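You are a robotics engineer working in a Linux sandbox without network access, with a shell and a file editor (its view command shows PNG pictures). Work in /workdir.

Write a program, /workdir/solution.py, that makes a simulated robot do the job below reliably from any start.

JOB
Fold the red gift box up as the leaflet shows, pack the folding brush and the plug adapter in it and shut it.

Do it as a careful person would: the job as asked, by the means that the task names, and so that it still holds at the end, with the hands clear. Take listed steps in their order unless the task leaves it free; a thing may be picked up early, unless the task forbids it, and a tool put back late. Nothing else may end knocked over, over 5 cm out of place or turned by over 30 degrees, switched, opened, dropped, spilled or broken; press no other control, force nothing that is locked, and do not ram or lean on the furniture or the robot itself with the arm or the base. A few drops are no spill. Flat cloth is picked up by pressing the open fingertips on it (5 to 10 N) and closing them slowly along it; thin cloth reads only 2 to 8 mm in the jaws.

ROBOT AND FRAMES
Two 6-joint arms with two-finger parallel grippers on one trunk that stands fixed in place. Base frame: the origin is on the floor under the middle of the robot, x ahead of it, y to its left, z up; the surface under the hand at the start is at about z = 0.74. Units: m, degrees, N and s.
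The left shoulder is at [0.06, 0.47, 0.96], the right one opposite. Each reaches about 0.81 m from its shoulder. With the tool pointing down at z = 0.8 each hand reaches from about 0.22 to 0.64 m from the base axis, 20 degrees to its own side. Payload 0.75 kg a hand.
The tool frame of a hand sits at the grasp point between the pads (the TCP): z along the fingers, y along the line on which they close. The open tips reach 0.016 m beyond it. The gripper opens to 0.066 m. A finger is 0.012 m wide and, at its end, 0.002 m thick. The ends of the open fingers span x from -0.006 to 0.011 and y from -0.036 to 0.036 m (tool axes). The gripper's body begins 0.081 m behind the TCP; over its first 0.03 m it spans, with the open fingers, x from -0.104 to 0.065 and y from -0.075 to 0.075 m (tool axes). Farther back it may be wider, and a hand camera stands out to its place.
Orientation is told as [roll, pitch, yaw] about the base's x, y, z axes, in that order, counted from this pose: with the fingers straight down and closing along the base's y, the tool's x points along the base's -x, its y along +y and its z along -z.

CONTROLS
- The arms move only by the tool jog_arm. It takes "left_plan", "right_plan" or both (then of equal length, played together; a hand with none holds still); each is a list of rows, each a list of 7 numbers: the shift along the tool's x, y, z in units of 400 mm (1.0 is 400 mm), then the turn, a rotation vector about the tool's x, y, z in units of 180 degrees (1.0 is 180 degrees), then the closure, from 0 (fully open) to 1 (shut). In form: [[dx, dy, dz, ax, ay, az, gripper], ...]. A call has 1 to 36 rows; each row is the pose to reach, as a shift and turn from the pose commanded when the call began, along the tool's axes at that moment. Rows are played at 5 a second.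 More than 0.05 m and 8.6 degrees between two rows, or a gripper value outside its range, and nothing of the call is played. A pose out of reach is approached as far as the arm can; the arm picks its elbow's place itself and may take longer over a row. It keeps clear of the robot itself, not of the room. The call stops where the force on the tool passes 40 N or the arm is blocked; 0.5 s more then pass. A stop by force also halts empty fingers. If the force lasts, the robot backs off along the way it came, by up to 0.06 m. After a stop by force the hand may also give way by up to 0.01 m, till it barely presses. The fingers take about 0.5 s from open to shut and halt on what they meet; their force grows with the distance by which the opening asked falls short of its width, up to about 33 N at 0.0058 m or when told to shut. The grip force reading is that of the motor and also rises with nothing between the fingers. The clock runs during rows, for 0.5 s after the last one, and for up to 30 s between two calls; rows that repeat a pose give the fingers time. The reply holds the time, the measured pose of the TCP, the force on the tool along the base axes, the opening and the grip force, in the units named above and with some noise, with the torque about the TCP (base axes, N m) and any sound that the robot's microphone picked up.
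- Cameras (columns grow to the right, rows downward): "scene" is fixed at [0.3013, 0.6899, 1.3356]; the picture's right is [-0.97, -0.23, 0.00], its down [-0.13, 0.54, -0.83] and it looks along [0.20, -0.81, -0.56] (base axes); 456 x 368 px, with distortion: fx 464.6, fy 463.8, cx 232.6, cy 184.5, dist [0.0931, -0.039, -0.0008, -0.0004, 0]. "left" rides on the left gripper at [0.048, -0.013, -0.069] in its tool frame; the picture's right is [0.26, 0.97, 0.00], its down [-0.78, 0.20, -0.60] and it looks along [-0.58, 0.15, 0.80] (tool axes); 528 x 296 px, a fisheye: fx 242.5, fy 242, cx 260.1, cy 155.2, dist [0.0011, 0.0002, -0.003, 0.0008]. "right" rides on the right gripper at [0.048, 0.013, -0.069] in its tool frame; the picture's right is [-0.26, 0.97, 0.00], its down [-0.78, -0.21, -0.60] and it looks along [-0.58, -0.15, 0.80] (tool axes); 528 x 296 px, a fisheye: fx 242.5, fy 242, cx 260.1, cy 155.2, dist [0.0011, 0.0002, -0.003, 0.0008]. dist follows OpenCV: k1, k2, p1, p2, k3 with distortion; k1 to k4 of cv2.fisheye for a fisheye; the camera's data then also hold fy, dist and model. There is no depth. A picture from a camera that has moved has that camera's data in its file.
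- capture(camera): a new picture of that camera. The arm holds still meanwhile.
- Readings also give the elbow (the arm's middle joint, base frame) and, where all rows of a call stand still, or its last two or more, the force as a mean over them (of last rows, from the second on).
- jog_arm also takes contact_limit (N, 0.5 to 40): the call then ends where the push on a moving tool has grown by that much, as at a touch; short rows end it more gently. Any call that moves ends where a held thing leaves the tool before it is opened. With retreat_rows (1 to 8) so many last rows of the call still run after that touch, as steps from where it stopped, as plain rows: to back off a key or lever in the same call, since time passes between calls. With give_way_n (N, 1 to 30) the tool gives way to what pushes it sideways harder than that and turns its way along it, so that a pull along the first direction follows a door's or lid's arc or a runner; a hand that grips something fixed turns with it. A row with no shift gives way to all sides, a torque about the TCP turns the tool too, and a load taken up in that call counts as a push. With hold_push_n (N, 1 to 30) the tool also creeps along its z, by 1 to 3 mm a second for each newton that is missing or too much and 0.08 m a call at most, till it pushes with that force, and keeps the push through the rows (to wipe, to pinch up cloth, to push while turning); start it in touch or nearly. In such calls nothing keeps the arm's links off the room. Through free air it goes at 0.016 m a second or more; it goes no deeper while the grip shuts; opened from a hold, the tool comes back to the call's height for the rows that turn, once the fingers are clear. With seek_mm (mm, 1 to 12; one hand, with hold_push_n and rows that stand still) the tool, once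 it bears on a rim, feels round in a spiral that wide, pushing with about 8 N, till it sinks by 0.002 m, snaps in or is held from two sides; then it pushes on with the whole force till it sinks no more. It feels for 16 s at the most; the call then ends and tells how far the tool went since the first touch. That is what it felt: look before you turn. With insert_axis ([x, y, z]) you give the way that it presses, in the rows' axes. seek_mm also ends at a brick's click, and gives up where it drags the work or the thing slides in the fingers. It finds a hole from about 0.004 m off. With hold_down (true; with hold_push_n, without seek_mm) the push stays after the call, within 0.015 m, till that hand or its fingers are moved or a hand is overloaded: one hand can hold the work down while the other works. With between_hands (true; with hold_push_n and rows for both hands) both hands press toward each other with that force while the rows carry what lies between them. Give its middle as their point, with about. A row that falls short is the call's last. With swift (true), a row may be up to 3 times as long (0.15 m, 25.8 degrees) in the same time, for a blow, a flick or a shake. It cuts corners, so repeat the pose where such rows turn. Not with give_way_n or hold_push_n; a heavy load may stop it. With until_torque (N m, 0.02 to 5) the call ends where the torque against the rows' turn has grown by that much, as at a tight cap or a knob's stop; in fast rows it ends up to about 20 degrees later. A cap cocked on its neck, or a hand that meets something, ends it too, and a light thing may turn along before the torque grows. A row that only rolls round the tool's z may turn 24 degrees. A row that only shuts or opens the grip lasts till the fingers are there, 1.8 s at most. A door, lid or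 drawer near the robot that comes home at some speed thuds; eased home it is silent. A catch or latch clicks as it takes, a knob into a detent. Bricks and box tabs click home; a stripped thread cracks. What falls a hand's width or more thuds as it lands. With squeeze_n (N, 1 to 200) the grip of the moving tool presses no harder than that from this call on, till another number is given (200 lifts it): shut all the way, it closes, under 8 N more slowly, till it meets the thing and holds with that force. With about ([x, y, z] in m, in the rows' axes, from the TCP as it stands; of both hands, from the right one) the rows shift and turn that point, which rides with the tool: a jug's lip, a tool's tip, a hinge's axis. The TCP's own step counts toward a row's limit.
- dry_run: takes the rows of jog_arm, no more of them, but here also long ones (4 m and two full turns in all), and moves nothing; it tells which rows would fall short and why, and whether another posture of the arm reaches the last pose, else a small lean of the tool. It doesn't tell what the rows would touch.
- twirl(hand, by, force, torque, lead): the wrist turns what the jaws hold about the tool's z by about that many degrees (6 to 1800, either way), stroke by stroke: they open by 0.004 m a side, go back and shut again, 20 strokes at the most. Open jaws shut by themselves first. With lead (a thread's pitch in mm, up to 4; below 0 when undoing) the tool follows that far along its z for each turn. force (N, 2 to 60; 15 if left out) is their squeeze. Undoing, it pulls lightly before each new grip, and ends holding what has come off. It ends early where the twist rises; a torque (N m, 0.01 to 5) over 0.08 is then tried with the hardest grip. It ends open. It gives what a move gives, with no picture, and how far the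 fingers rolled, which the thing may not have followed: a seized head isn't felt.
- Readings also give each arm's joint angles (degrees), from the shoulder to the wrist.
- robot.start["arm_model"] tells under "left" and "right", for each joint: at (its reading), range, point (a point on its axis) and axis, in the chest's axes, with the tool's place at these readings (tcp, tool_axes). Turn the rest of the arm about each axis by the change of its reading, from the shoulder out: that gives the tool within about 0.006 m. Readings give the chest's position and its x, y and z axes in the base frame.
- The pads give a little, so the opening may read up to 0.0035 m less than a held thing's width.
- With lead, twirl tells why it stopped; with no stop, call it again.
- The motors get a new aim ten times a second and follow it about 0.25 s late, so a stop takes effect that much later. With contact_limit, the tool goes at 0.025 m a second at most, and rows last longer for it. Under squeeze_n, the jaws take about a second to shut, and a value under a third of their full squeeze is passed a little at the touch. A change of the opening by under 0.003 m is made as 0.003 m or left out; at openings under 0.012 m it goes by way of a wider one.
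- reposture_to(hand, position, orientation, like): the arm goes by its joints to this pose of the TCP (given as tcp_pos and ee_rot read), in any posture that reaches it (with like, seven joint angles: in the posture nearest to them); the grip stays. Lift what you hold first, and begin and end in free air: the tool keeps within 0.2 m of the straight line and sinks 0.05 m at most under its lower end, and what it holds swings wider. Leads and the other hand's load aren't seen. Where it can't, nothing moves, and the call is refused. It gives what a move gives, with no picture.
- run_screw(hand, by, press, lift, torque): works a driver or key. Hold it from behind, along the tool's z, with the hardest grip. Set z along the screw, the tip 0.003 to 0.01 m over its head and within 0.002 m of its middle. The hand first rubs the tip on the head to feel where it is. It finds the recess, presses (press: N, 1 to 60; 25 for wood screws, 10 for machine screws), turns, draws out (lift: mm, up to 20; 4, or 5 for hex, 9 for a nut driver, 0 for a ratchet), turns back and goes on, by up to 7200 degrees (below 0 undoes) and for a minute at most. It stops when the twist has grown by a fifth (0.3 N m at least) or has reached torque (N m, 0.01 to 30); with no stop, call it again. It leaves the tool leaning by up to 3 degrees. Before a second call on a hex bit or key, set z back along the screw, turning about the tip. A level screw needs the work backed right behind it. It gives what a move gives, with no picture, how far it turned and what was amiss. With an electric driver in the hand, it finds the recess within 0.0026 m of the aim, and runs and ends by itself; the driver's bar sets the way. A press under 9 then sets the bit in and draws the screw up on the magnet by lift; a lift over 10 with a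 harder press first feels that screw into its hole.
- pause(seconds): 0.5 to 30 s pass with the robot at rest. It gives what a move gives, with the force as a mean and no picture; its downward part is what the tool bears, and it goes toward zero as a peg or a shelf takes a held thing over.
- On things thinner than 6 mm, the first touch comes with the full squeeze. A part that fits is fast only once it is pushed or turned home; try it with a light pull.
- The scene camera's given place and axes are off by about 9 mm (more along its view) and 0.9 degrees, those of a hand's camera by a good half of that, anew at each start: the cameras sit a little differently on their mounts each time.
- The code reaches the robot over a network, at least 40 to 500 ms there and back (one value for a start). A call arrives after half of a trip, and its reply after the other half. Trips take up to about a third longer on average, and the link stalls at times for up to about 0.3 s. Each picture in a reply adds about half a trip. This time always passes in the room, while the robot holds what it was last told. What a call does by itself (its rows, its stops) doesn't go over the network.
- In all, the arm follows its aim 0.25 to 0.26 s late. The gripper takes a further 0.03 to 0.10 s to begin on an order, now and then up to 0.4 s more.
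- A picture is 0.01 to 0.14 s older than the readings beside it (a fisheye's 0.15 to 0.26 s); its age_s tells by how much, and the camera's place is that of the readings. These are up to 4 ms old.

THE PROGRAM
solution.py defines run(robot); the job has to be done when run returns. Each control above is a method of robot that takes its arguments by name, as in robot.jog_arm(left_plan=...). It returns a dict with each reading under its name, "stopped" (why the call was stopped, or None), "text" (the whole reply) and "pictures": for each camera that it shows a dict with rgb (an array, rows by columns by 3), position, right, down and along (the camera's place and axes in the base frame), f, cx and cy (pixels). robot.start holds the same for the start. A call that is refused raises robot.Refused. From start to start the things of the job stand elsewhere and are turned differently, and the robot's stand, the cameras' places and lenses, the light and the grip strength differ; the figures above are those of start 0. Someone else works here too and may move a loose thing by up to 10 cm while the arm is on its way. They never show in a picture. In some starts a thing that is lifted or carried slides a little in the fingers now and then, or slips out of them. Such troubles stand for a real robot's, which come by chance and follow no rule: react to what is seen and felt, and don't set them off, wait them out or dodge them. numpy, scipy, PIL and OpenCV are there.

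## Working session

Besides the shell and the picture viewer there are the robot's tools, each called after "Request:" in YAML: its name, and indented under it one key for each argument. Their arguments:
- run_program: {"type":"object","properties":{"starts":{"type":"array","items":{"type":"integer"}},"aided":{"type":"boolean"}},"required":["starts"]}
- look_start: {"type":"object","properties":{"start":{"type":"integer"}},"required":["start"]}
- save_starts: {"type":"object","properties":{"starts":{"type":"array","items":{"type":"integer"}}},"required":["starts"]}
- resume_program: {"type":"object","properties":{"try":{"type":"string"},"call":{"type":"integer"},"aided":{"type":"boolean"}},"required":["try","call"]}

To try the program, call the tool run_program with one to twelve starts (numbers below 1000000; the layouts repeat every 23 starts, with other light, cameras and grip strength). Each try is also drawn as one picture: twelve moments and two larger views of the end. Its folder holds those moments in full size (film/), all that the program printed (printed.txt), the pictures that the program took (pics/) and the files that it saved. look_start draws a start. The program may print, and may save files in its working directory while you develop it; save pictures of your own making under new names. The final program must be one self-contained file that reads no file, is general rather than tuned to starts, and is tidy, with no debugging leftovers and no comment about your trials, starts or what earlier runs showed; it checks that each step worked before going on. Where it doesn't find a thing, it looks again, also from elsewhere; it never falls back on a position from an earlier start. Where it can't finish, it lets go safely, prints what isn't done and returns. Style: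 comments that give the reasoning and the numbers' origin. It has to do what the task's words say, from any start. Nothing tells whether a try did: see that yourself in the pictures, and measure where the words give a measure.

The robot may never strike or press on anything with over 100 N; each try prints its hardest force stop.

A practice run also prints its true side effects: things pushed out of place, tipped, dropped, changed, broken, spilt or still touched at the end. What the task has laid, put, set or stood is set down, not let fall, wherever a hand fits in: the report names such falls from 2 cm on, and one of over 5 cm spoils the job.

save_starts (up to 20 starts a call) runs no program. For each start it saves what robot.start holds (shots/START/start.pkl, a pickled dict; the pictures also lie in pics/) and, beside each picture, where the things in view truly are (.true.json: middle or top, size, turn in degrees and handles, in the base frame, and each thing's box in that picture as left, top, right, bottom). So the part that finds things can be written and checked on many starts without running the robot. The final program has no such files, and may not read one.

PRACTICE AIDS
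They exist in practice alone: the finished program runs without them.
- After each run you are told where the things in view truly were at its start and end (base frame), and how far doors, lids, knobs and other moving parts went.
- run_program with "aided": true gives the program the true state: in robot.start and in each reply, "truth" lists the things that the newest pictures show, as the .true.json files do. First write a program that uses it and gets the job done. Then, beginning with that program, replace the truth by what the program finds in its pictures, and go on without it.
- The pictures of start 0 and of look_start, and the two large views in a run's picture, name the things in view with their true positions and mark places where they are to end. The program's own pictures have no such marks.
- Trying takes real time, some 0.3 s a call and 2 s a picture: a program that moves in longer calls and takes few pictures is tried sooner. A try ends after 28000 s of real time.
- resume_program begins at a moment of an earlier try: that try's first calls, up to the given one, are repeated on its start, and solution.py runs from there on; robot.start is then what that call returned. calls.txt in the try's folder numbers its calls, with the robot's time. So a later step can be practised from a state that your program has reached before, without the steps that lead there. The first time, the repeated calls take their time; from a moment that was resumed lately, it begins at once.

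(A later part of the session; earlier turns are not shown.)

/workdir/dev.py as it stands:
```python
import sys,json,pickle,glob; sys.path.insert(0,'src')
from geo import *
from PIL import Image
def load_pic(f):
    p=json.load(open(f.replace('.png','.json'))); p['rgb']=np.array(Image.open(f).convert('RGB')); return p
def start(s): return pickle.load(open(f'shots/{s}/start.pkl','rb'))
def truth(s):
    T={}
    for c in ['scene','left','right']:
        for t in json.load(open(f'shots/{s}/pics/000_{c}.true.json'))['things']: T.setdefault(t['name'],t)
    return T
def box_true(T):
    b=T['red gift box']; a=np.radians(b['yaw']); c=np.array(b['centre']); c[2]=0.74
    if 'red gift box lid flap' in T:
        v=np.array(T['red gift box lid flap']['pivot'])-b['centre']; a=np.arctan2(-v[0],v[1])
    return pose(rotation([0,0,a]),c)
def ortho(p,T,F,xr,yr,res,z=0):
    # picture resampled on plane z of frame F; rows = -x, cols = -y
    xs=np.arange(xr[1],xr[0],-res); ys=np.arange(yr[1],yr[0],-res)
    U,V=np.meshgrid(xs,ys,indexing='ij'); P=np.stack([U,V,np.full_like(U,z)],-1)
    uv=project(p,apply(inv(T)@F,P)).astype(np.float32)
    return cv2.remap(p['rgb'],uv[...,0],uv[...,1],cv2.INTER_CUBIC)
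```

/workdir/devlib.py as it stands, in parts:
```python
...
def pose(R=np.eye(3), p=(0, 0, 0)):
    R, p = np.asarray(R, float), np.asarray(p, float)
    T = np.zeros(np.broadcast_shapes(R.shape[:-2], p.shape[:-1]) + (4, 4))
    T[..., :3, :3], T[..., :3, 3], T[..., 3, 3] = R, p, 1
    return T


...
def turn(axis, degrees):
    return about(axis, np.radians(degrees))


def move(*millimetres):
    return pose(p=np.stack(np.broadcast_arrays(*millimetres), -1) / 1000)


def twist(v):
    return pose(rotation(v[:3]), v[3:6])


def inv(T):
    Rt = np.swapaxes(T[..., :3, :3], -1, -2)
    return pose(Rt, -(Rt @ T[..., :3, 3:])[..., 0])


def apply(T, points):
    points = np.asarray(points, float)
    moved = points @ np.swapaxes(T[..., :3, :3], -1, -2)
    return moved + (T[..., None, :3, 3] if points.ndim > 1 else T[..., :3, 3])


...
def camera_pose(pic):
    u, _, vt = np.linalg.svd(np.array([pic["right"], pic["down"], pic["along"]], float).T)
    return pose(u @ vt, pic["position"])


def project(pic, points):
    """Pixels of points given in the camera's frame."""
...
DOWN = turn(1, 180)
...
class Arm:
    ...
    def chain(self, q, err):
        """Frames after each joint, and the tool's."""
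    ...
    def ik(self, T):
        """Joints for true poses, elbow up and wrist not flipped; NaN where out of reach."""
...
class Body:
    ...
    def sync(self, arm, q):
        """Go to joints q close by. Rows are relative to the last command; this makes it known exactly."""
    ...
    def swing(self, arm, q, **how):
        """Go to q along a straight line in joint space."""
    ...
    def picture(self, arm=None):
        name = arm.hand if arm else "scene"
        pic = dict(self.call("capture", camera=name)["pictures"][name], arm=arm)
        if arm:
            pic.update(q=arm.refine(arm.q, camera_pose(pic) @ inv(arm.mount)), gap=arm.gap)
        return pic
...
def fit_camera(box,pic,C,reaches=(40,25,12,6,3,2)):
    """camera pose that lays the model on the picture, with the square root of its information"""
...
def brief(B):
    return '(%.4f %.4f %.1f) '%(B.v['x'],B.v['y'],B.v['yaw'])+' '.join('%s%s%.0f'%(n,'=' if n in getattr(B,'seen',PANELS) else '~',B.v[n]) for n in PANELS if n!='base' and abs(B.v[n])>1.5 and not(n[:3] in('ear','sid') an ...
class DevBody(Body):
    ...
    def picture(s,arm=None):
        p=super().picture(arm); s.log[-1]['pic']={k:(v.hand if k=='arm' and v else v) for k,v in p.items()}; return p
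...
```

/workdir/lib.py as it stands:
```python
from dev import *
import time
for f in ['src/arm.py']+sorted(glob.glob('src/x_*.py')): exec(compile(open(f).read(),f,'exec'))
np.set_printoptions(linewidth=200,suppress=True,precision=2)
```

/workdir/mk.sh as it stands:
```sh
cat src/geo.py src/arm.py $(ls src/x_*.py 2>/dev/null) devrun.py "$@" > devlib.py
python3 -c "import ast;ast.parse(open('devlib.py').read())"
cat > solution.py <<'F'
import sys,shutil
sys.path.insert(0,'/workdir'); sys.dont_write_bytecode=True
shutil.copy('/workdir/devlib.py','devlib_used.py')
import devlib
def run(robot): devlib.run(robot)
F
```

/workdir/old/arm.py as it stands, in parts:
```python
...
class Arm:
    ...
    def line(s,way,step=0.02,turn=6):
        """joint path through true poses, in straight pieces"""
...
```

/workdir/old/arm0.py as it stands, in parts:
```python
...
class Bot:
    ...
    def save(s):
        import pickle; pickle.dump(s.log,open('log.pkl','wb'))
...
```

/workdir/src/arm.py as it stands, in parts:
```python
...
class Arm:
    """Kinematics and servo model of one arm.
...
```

Request:
resume_program:
  try: "021_start8"
  call: 190
  aided: true

```text
start 8: the program ran to its end; ended at 522 s after 33 calls; force stops 0; side effects: none; picture: runs/024_start8/film.png
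truly, at the start (base frame, m): red gift box middle [0.355, -0.144, 0.741], turned 2.0 degrees; folding brush middle [0.575, -0.019, 0.75], turned 47.0 degrees; red gift box inside top [0.355, -0.142, 0.743], turned 2.0 degrees; plug adapter middle [0.59, -0.214, 0.751], turned -128.0 degrees; red gift box lid middle [0.348, 0.041, 0.741], turned to -0.0 degrees (shut 90.0, open 0.0); red gift box back wall middle [0.352, -0.049, 0.741], turned to -0.0 degrees (shut 90.0, open 0.0); red gift box lid flap middle [0.344, 0.126, 0.741], turned to -0.0 degrees (shut 90.0, open 0.0); red gift box right lid wing middle [0.456, 0.049, 0.741], turned to 0.0 degrees (shut 90.0, open 0.0); red gift box left lid wing middle [0.24, 0.04, 0.741], turned to 0.0 degrees (shut 90.0, open 0.0); red gift box right back ear middle [0.472, -0.047, 0.741], turned to 0.0 degrees (shut 90.0, open 0.0); red gift box left back ear middle [0.232, -0.056, 0.741], turned to 0.0 degrees (shut 90.0, open 0.0); short finger middle [0.465, 0.195, 0.76], turned -90.0 degrees; red gift box inner wall middle [0.362, -0.302, 0.741], turned to -0.0 degrees (shut 90.0, open 0.0); red gift box wall top middle [0.361, -0.271, 0.741], turned to -0.0 degrees (shut 90.0, open 0.0); red gift box front wall middle [0.359, -0.239, 0.741], turned to -0.0 degrees (shut 90.0, open 0.0); red gift box right side middle [0.475, -0.139, 0.741], turned to -0.0 degrees (shut 90.0, open 0.0)
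truly, at the end (base frame, m): red gift box middle [0.332, -0.068, 0.742], turned -1.0 degrees; folding brush middle [0.577, -0.019, 0.75], turned 49.0 degrees; red gift box inside top [0.332, -0.066, 0.743], turned -1.0 degrees; plug adapter middle [0.59, -0.214, 0.751], turned -128.0 degrees; red gift box inner wall middle [0.331, -0.192, 0.805], turned to 43.5 degrees (shut 90.0, open 0.0); red gift box wall top middle [0.331, -0.184, 0.776], turned to 1.4 degrees (shut 90.0, open 0.0); red gift box front wall middle [0.331, -0.158, 0.758], turned to 34.4 degrees (shut 90.0, open 0.0); red gift box left front ear middle [0.261, -0.132, 0.776], turned to 86.4 degrees (shut 90.0, open 0.0); red gift box left back ear middle [0.263, -0.003, 0.776], turned to 88.1 degrees (shut 90.0, open 0.0); red gift box left side middle [0.234, -0.067, 0.769], turned to 75.5 degrees (shut 90.0, open 0.0); red gift box right front ear middle [0.406, -0.133, 0.779], turned to 87.2 degrees (shut 90.0, open 0.0); red gift box right back ear middle [0.407, -0.004, 0.779], turned to 87.2 degrees (shut 90.0, open 0.0); red gift box right side middle [0.434, -0.069, 0.768], turned to 69.4 degrees (shut 90.0, open 0.0); red gift box back wall middle [0.334, 0.027, 0.742], turned to -0.0 degrees (shut 90.0, open 0.0); red gift box lid middle [0.335, 0.117, 0.742], turned to -0.0 degrees (shut 90.0, open 0.0); red gift box left lid wing middle [0.227, 0.122, 0.742], turned to 0.7 degrees (shut 90.0, open 0.0)
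truly, parts that move: red gift box lid turns from 90 (shut) to 0 (open) degrees: -0 at the start, -0 to -0 on the way, -0 at the end; red gift box back wall turns from 90 (shut) to 0 (open) degrees: -0 at the start, -0 to 1 on the way, -0 at the end; red gift box lid flap turns from 90 (shut) to 0 (open) degrees: -0 at the start, -0 to 0.1 on the way, 0.1 at the end; red gift box right lid wing turns from 90 (shut) to 0 (open) degrees: 0 at the start, 0 to 0.7 on the way, 0.7 at the end; red gift box left lid wing turns from 90 (shut) to 0 (open) degrees: 0 at the start, 0 to 0.7 on the way, 0.7 at the end; red gift box right back ear turns from 90 (shut) to 0 (open) degrees: 0 at the start, 0 to 87.8 on the way, 87.2 at the end; red gift box left back ear turns from 90 (shut) to 0 (open) degrees: 0 at the start, 0 to 88.1 on the way, 88.1 at the end; red gift box inner wall turns from 90 (shut) to 0 (open) degrees: -0 at the start, -0 to 76.1 on the way, 43.5 at the end
.0797 1.3) sideR=70 sideL=76
198 grip r tip [   2.4 -156.2    1.9] off [-0.3  0.3  0.2] 0.4 F [ 0.  -0.7 11.9] gap 61.2 (0.3316 -0.0819 1.3) sideR=70 sideL=76
200 rolled r tip [   2.  -149.7   25.4] off [-0.1  3.1 -0.8] 0.5 F [-2.9 -3.3 13.2] gap 51.6 (0.3318 -0.0786 1.4) rim=6 inner=46 sideR=70 sideL=76
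202 back r tip [   2.8 -165.     3.7] off [1.5 0.8 0.9] 0.4 F [4.  3.4 3.3] gap 66.0 (0.3325 -0.0775 1.5) inner=22 sideR=70 sideL=76
204 grip r tip [   2.7 -156.9    3.4] off [ 1.5 -0.5  0.5] 0.4 F [-1.5 -4.1 16.9] gap 49.2 (0.3326 -0.0786 1.4) inner=23 sideR=70 sideL=76
206 rolled r tip [   2.7 -146.7   22.8] off [1.5 2.3 1.2] 0.8 F [-4.9 -7.  17.7] gap 46.8 (0.3328 -0.0785 1.4) rim=3 inner=69 sideR=70 sideL=76
208 back r tip [   3.6 -164.1    3.4] off [0.5 1.3 0.6] 0.5 F [4.8 3.6 0.9] gap 66.0 (0.3313 -0.0777 1.2) inner=38 sideR=70 sideL=76
211 grip r tip [   3.6 -133.     3.8] off [1.  7.1 0.9] 0.7 F [ 0.6  2.4 10.3] gap 3.4 (0.3323 -0.0814 1.1) rim=7 inner=76 sideR=69 sideL=76
216 hold l tip [ 0.8 17.   7.5] off [-2.6 -1.5 -0.2] 0.6 F [-2.   2.6  9.2] gap 19.4 (0.3322 -0.0817 1.0) rim=7 inner=76 sideR=69 sideL=76
217 raised r tip [   3.7 -124.7   34.2] off [ 0.  -1.9 -2.5] 0.3 F [ 0.6 -1.  -6. ] gap 2.4 (0.3322 -0.0816 1.0) front=27 rim=7 inner=60 sideR=69 sideL=76
218 raised r tip [   3.7 -101.6   58. ] off [ 0.1 -3.8 -2.1] 0.6 F [-5.2 -7.4 -0.5] gap 2.4 (0.3322 -0.0816 1.1) front=58 rim=3 inner=42 sideR=69 sideL=76
219 raised r tip [  3.7 -94.7  61.3] off [ 12.4 -24.7  -6.5] 3.5 F [ -5.  -20.5  -2.7] gap 2.4 (0.3433 -0.0739 1.7) front=65 rim=2 inner=44 sideR=69 sideL=76
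Traceback (most recent call last):
  File "/workdir/devlib.py", line 500, in run
    try: body(b,robot.start['time_s']>0.5)
         ~~~~^^^^^^^^^^^^^^^^^^^^^^^^^^^^^
  File "/workdir/devlib.py", line 600, in body
    b.go(R,*[P(f) for f in np.linspace(92,60,8)]); b.go(R,R.goal,gap=50,hold=5,squeeze_n=200); b.go(R,move(0,0,75)@R.goal); b.tell(R,'off'); b.mark('front')
                                                                                               ~~~~^^^^^^^^^^^^^^^^^^^^^^^
  File "/workdir/devlib.py", line 306, in go
    self.play(arm, joints[1:], **how)
    ~~~~~~~~~^^^^^^^^^^^^^^^^^^^^^^^^
  File "/workdir/devlib.py", line 299, in play
    raise Trouble(f"the {arm.hand} arm was stopped: {reply['stopped']}")
devlib.Trouble: the right arm was stopped: stopped in row 5 (right hand): the arm was blocked (hand on the other arm); the commanded pose is now the measured one
```

```bash
cd /workdir; head -14 runs/024_start8/printed.txt | tail -9
```

```text
204 grip r tip [   2.7 -156.9    3.4] off [ 1.5 -0.5  0.5] 0.4 F [-1.5 -4.1 16.9] gap 49.2 (0.3326 -0.0786 1.4) inner=23 sideR=70 sideL=76
206 rolled r tip [   2.7 -146.7   22.8] off [1.5 2.3 1.2] 0.8 F [-4.9 -7.  17.7] gap 46.8 (0.3328 -0.0785 1.4) rim=3 inner=69 sideR=70 sideL=76
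208 back r tip [   3.6 -164.1    3.4] off [0.5 1.3 0.6] 0.5 F [4.8 3.6 0.9] gap 66.0 (0.3313 -0.0777 1.2) inner=38 sideR=70 sideL=76
211 grip r tip [   3.6 -133.     3.8] off [1.  7.1 0.9] 0.7 F [ 0.6  2.4 10.3] gap 3.4 (0.3323 -0.0814 1.1) rim=7 inner=76 sideR=69 sideL=76
216 hold l tip [ 0.8 17.   7.5] off [-2.6 -1.5 -0.2] 0.6 F [-2.   2.6  9.2] gap 19.4 (0.3322 -0.0817 1.0) rim=7 inner=76 sideR=69 sideL=76
217 raised r tip [   3.7 -124.7   34.2] off [ 0.  -1.9 -2.5] 0.3 F [ 0.6 -1.  -6. ] gap 2.4 (0.3322 -0.0816 1.0) front=27 rim=7 inner=60 sideR=69 sideL=76
218 raised r tip [   3.7 -101.6   58. ] off [ 0.1 -3.8 -2.1] 0.6 F [-5.2 -7.4 -0.5] gap 2.4 (0.3322 -0.0816 1.1) front=58 rim=3 inner=42 sideR=69 sideL=76
219 raised r tip [  3.7 -94.7  61.3] off [ 12.4 -24.7  -6.5] 3.5 F [ -5.  -20.5  -2.7] gap 2.4 (0.3433 -0.0739 1.7) front=65 rim=2 inner=44 sideR=69 sideL=76
Traceback (most recent call last):
```

```bash
cd /workdir; cat > exp2.py <<'E'
def body(b,resumed):
    C=pickle.load(open('/workdir/cal6.pkl','rb'))
    for a in b.arms: a.err=C[8,a.hand]; b.sync(a,a.q)
    L,R=b.arms
    b.swing(R,R.ik(pose(p=[.2,-.75,1.05])@turn(2,-60)@DOWN))
    home=L.ik(pose(p=[.15,.8,1.0])@turn(2,75)@DOWN)
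    b.swing(L,L.ik(pose(p=[.36,.45,1.0])@DOWN)); b.swing(L,home); b.picture(); b.swing(L,L.ik(pose(p=[.36,.45,1.0])@DOWN))
    c=np.array([.40,.20,1.02])
    for tilt,az in ((0,0),(35,-30),(75,0),(45,-90)):
        for gap,spins in((0,range(-150,151,30)),(66,(135,90,45,0,-45,-90,-135))):
            for s in spins:
                T=pose(p=c)@turn(2,az)@turn(1,-tilt)@DOWN@move(0,0,85)
                q=L.ik(T); q[5]=np.radians(s)
                if np.isnan(q).any(): continue
                b.swing(L,q,gap=gap,hold=4); p=b.picture(); b.log[-1]['pic']['lq']=L.q; b.log[-1]['pic']['lgap']=L.gap
    print(brief(b.true))
E
sh mk.sh explib.py exp2.py; python3 -c "
from dev import *
p=start(8)['pictures']['scene']; print({k:v for k,v in p.items() if k!='rgb'}); print(project(p,apply(inv(camera_pose(p)),[.40,.20,1.02])))"
```

```text
{'position': array([0.4177, 0.567 , 1.3867]), 'right': array([-0.9995, -0.0308,  0.    ]), 'down': array([-0.0199,  0.6455, -0.7635]), 'along': array([ 0.0235, -0.7631, -0.6458]), 'f': 392.6, 'cx': 232.6, 'cy': 184.5, 'fy': 392.0, 'dist': array([ 0.0931, -0.039 , -0.0008, -0.0004,  0.    ]), 'model': 'radial', 'age_s': 0.052}
[254.65325296 217.48064734]
```

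Request:
run_program:
  starts: [8]
  aided: true

```text
start 8: the program ran to its end; ended at 256 s after 151 calls; force stops 0; side effects: none; picture: runs/025_start8/film.png
truly, at the start (base frame, m): red gift box middle [0.355, -0.144, 0.741], turned 2.0 degrees; folding brush middle [0.575, -0.019, 0.75], turned 47.0 degrees; red gift box inside top [0.355, -0.142, 0.743], turned 2.0 degrees; plug adapter middle [0.59, -0.214, 0.751], turned -128.0 degrees; red gift box lid middle [0.348, 0.041, 0.741], turned to -0.0 degrees (shut 90.0, open 0.0); red gift box back wall middle [0.352, -0.049, 0.741], turned to -0.0 degrees (shut 90.0, open 0.0); red gift box lid flap middle [0.344, 0.126, 0.741], turned to -0.0 degrees (shut 90.0, open 0.0); red gift box right lid wing middle [0.456, 0.049, 0.741], turned to 0.0 degrees (shut 90.0, open 0.0); red gift box left lid wing middle [0.24, 0.04, 0.741], turned to 0.0 degrees (shut 90.0, open 0.0); red gift box right back ear middle [0.472, -0.047, 0.741], turned to 0.0 degrees (shut 90.0, open 0.0); red gift box left back ear middle [0.232, -0.056, 0.741], turned to 0.0 degrees (shut 90.0, open 0.0); short finger middle [0.465, 0.195, 0.76], turned -90.0 degrees; red gift box inner wall middle [0.362, -0.302, 0.741], turned to -0.0 degrees (shut 90.0, open 0.0); red gift box wall top middle [0.361, -0.271, 0.741], turned to -0.0 degrees (shut 90.0, open 0.0); red gift box front wall middle [0.359, -0.239, 0.741], turned to -0.0 degrees (shut 90.0, open 0.0); red gift box right side middle [0.475, -0.139, 0.741], turned to -0.0 degrees (shut 90.0, open 0.0)
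truly, at the end (base frame, m): red gift box middle [0.355, -0.144, 0.741], turned 2.0 degrees; folding brush middle [0.575, -0.019, 0.75], turned 47.0 degrees; red gift box inside top [0.355, -0.142, 0.743], turned 2.0 degrees; plug adapter middle [0.59, -0.214, 0.751], turned -128.0 degrees; short finger middle [0.465, 0.195, 0.76], turned -90.0 degrees; red gift box lid flap middle [0.344, 0.126, 0.741], turned to -0.0 degrees (shut 90.0, open 0.0); long finger middle [0.465, 0.245, 0.766], turned -90.0 degrees; long finger middle [0.515, 0.195, 0.766], turned -90.0 degrees; red gift box right lid wing middle [0.456, 0.049, 0.741], turned to 0.0 degrees (shut 90.0, open 0.0); red gift box lid middle [0.348, 0.041, 0.741], turned to -0.0 degrees (shut 90.0, open 0.0); short finger middle [0.515, 0.245, 0.76], turned -90.0 degrees; long finger middle [0.565, 0.195, 0.766], turned -90.0 degrees; short finger middle [0.565, 0.245, 0.76], turned -90.0 degrees; red gift box left lid wing middle [0.24, 0.04, 0.741], turned to 0.0 degrees (shut 90.0, open 0.0); red gift box back wall middle [0.352, -0.049, 0.741], turned to -0.0 degrees (shut 90.0, open 0.0); red gift box right back ear middle [0.472, -0.047, 0.741], turned to 0.0 degrees (shut 90.0, open 0.0)
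truly, parts that move: red gift box lid turns from 90 (shut) to 0 (open) degrees: -0 at the start, -0 to -0 on the way, -0 at the end; red gift box back wall turns from 90 (shut) to 0 (open) degrees: -0 at the start, -0 to -0 on the way, -0 at the end; red gift box lid flap turns from 90 (shut) to 0 (open) degrees: -0 at the start, -0 to -0 on the way, -0 at the end; red gift box right lid wing turns from 90 (shut) to 0 (open) degrees: 0 at the start, 0 to 0 on the way, 0 at the end; red gift box left lid wing turns from 90 (shut) to 0 (open) degrees: 0 at the start, 0 to 0 on the way, 0 at the end; red gift box right back ear turns from 90 (shut) to 0 (open) degrees: 0 at the start, 0 to 0 on the way, 0 at the end; red gift box left back ear turns from 90 (shut) to 0 (open) degrees: 0 at the start, 0 to 0 on the way, 0 at the end; red gift box inner wall turns from 90 (shut) to 0 (open) degrees: -0 at the start, -0 to -0 on the way, -0 at the end
(0.3552 -0.1439 2.3)
```

```bash
cd /workdir; python3 - <<'E'
import pickle,numpy as np
from PIL import Image
L=[l['pic'] for l in pickle.load(open('runs/025_start8/log.pkl','rb')) if 'pic' in l]; print(len(L))
ims=[p['rgb'] for p in L[::6]][:12]
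while len(ims)<12: ims.append(ims[0])
Image.fromarray(np.vstack([np.hstack(ims[i:i+4]) for i in (0,4,8)])).save('v/a.png')
E
```

```text
73
```

View /workdir/v/a.png

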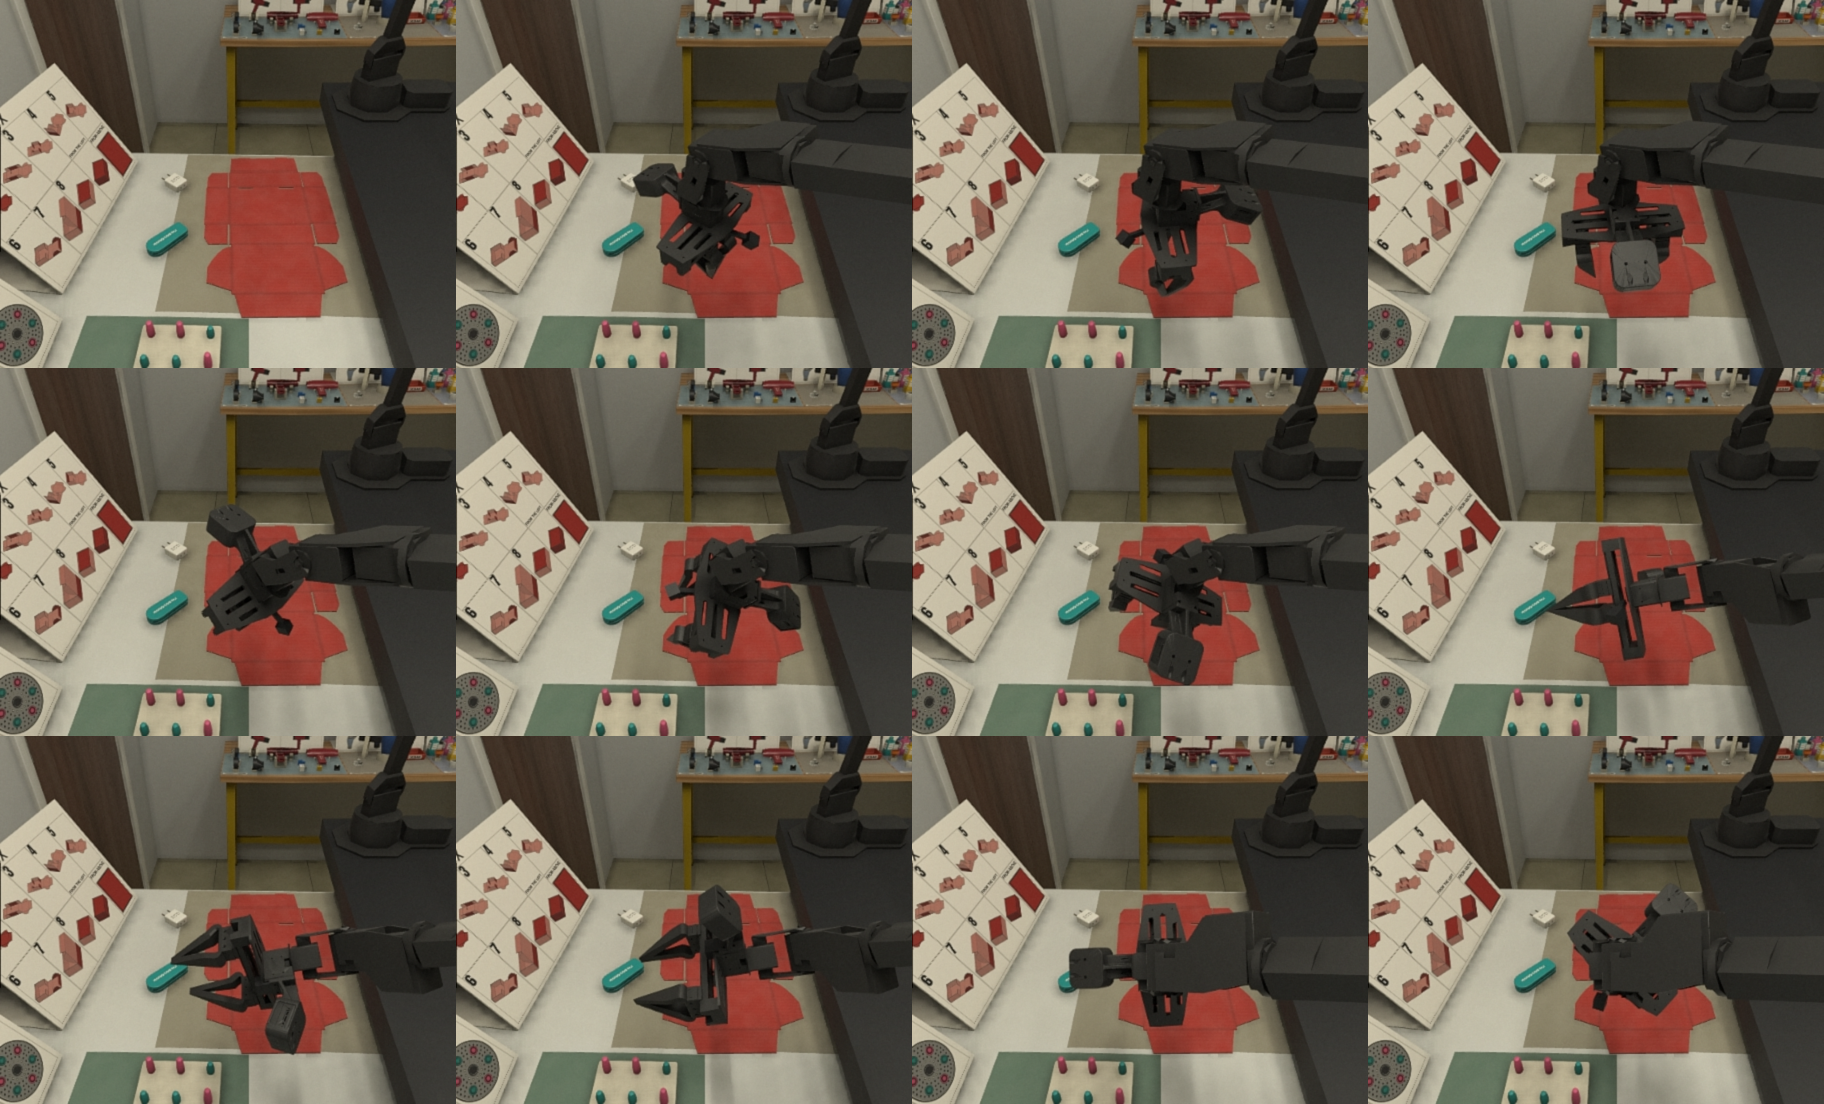

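```bash
cd /workdir; cat > t.py <<'E'
from lib import *
L=[l['pic'] for l in pickle.load(open('runs/025_start8/log.pkl','rb')) if 'pic' in l]
st=start(8); a=Arm('left',st); a.err=pickle.load(open('cal6.pkl','rb'))[8,'left']
C=fit_camera(Box(.3552,-.1439,2.3),L[0],camera_pose(L[0]))[0]
for p in L[1:]:
    f=cv2.GaussianBlur(p['rgb'].astype(np.float32),(0,0),.5); free=((f.max(2)>105)|(f[...,0]-f[...,1]>35)|(f[...,1]-f[...,0]>35)).astype(np.uint8)
    p['d']=cv2.distanceTransform(free,cv2.DIST_L2,3)
def carve(P,pics,frame,x=np.zeros(12)):
    out=np.zeros(len(P))
    for p in pics:
        T=a.chain(p['lq'],a.err)[frame]; uv=project(p,apply(inv(C@twist(x))@T,P)); u=np.clip(np.round(uv).astype(int),0,[455,367])
        out+=p['d'][u[:,1],u[:,0]]>1.5
    return out
def grid(r,s): return np.stack(np.meshgrid(*[np.arange(lo,hi,s) for lo,hi in r],indexing='ij'),-1)
from scipy.optimize import minimize
G=grid([(-130,90),(-90,90),(-175,20)],5).reshape(-1,3)/1000; sub=[p for p in L[1:] if p['lgap']<5]
G=G[carve(G,sub,6)<12]
r=minimize(lambda x:-np.exp(-carve(G,sub,6,x/1000)/1.5).sum(),np.zeros(6),method='Powell',options=dict(xtol=.3,maxfev=500)); x=r.x/1000; print(r.x,r.fun)
ims=[]
for pics,frame,R in (([p for p in L[1:] if p['lgap']<5],6,[(-140,100),(-100,100),(-240,30)]),([p for p in L[1:] if p['lgap']>50],6,[(-140,100),(-100,100),(-240,30)]),(L[1:],3,[(-120,120),(-100,100),(-200,70)])):
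    G=grid(R,2); V=(carve(G.reshape(-1,3)/1000,pics,frame,x)<=1).reshape(G.shape[:3]); row=[]
    for ax in (0,1,2):
        m=V.sum(ax); im=np.where(m>0,np.clip(170-m*4,20,255),255).astype(np.uint8); rr=[R[i] for i in range(3) if i!=ax]
        im=cv2.cvtColor(cv2.resize(im,None,fx=4,fy=4,interpolation=0),cv2.COLOR_GRAY2BGR)
        for v in range(-240,121,20):
            i=int((v-rr[0][0]+1)*2); j=int((v-rr[1][0]+1)*2)
            cv2.line(im,(0,i),(999,i),(255,160,0),1); cv2.putText(im,str(v),(0,i),0,.4,(0,0,255)); cv2.line(im,(j,0),(j,999),(255,160,0),1); cv2.putText(im,str(v),(j,10),0,.35,(0,0,255))
        row.append(np.pad(im,((0,480-im.shape[0]),(0,545-im.shape[1]),(0,0))))
    ims.append(np.hstack(row))
cv2.imwrite('v/a.png',np.vstack(ims))
E
time python3 t.py
```

```text
[   81.68   -85.37    93.53    54.94    -5.47 -1430.16] -8919.553535485633
real	0m22.741s
user	0m35.528s
sys	0m0.599s
```

View /workdir/v/a.png

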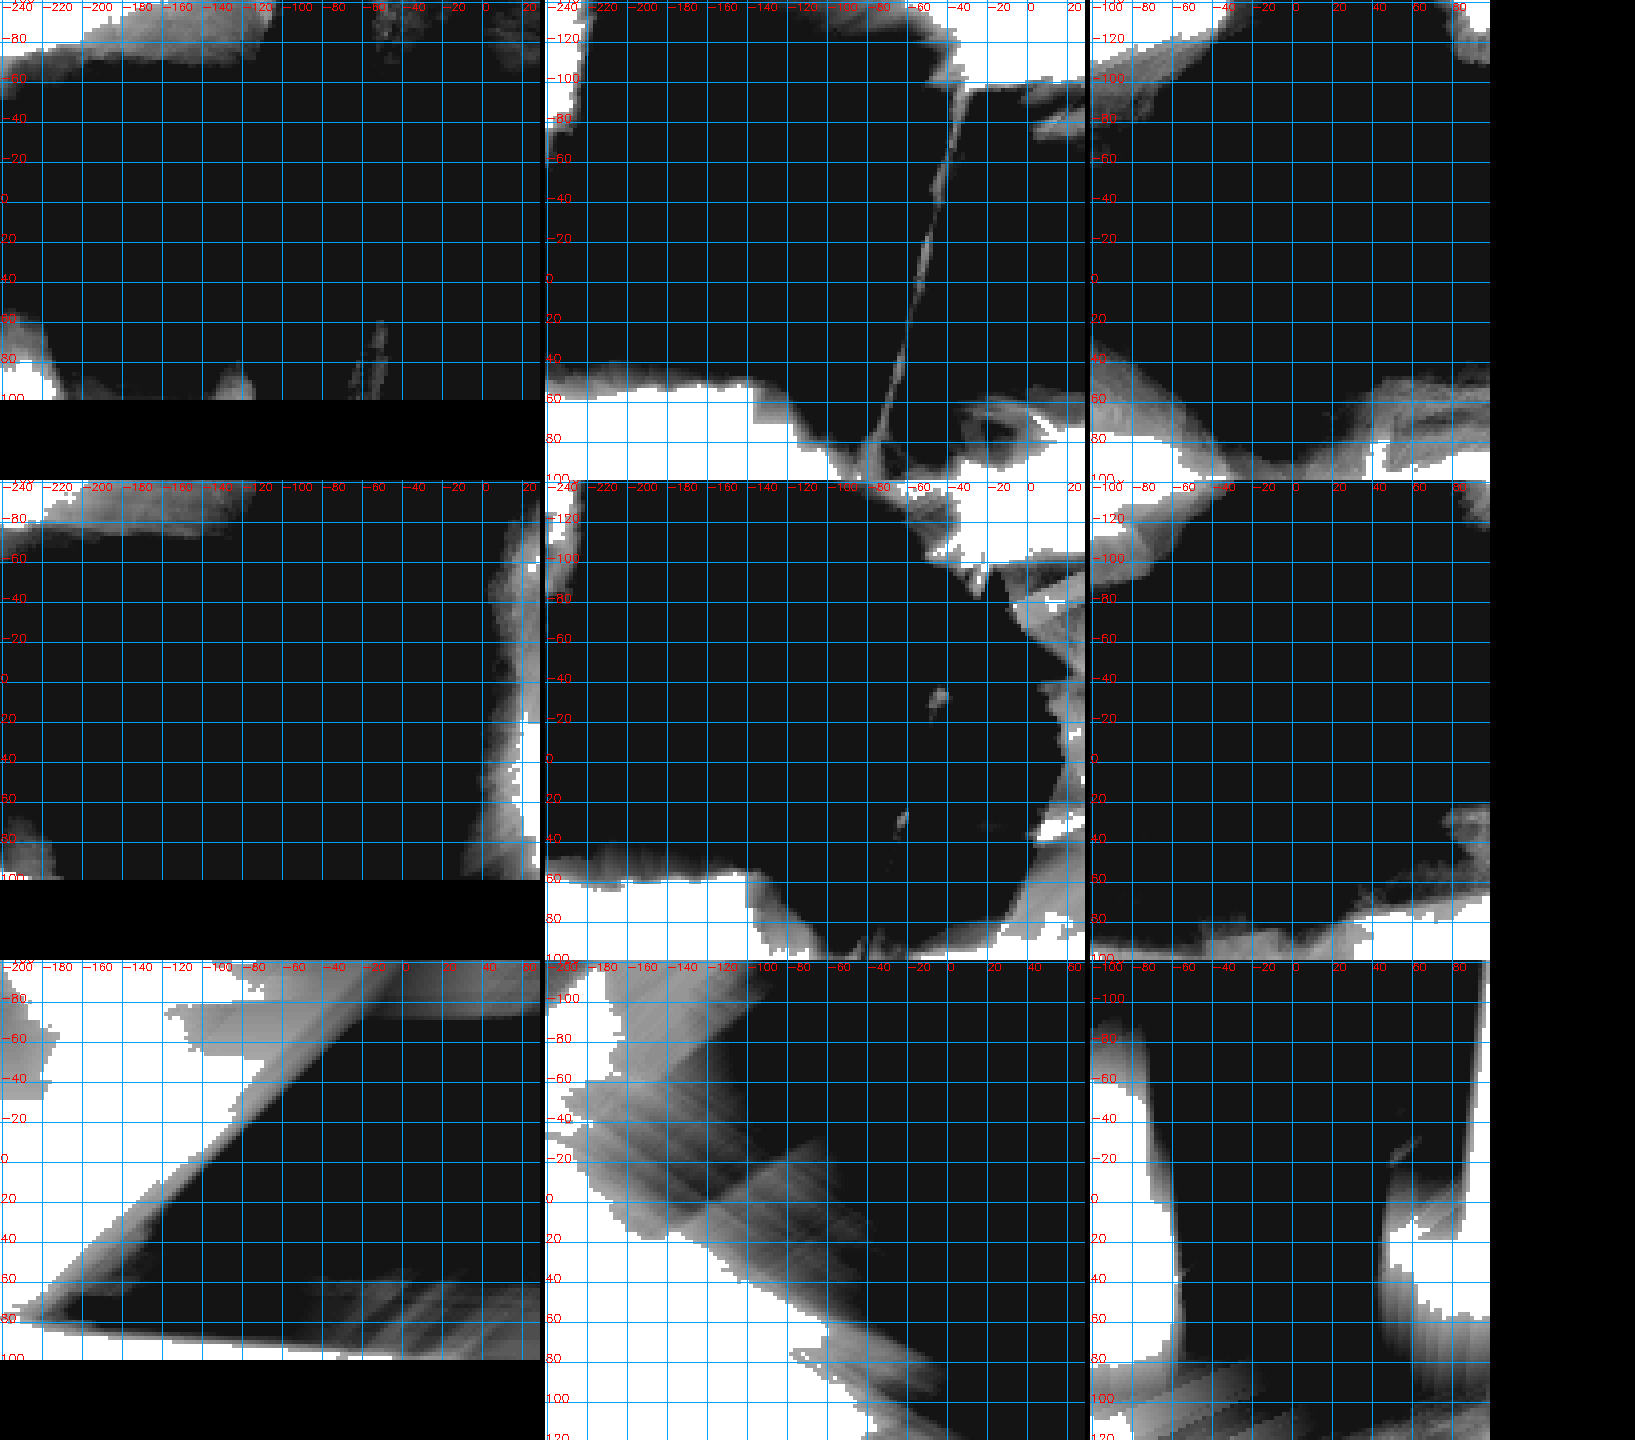

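```bash
cd /workdir; sed -i "s/np.zeros(6),method='Powell',/np.zeros(6),method='Powell',bounds=[(-8,8)]*6,/; s/x\/1000)\/1.5).sum()/np.r_[x[:5],0]\/1000)\/1.5).sum()/; s/x=r.x\/1000;/x=np.r_[r.x[:5],0]\/1000;/" t.py; python3 t.py
```

```text
[ 2.14 -2.4   6.56  0.43 -0.53  7.24] -3912.1293327090025
```

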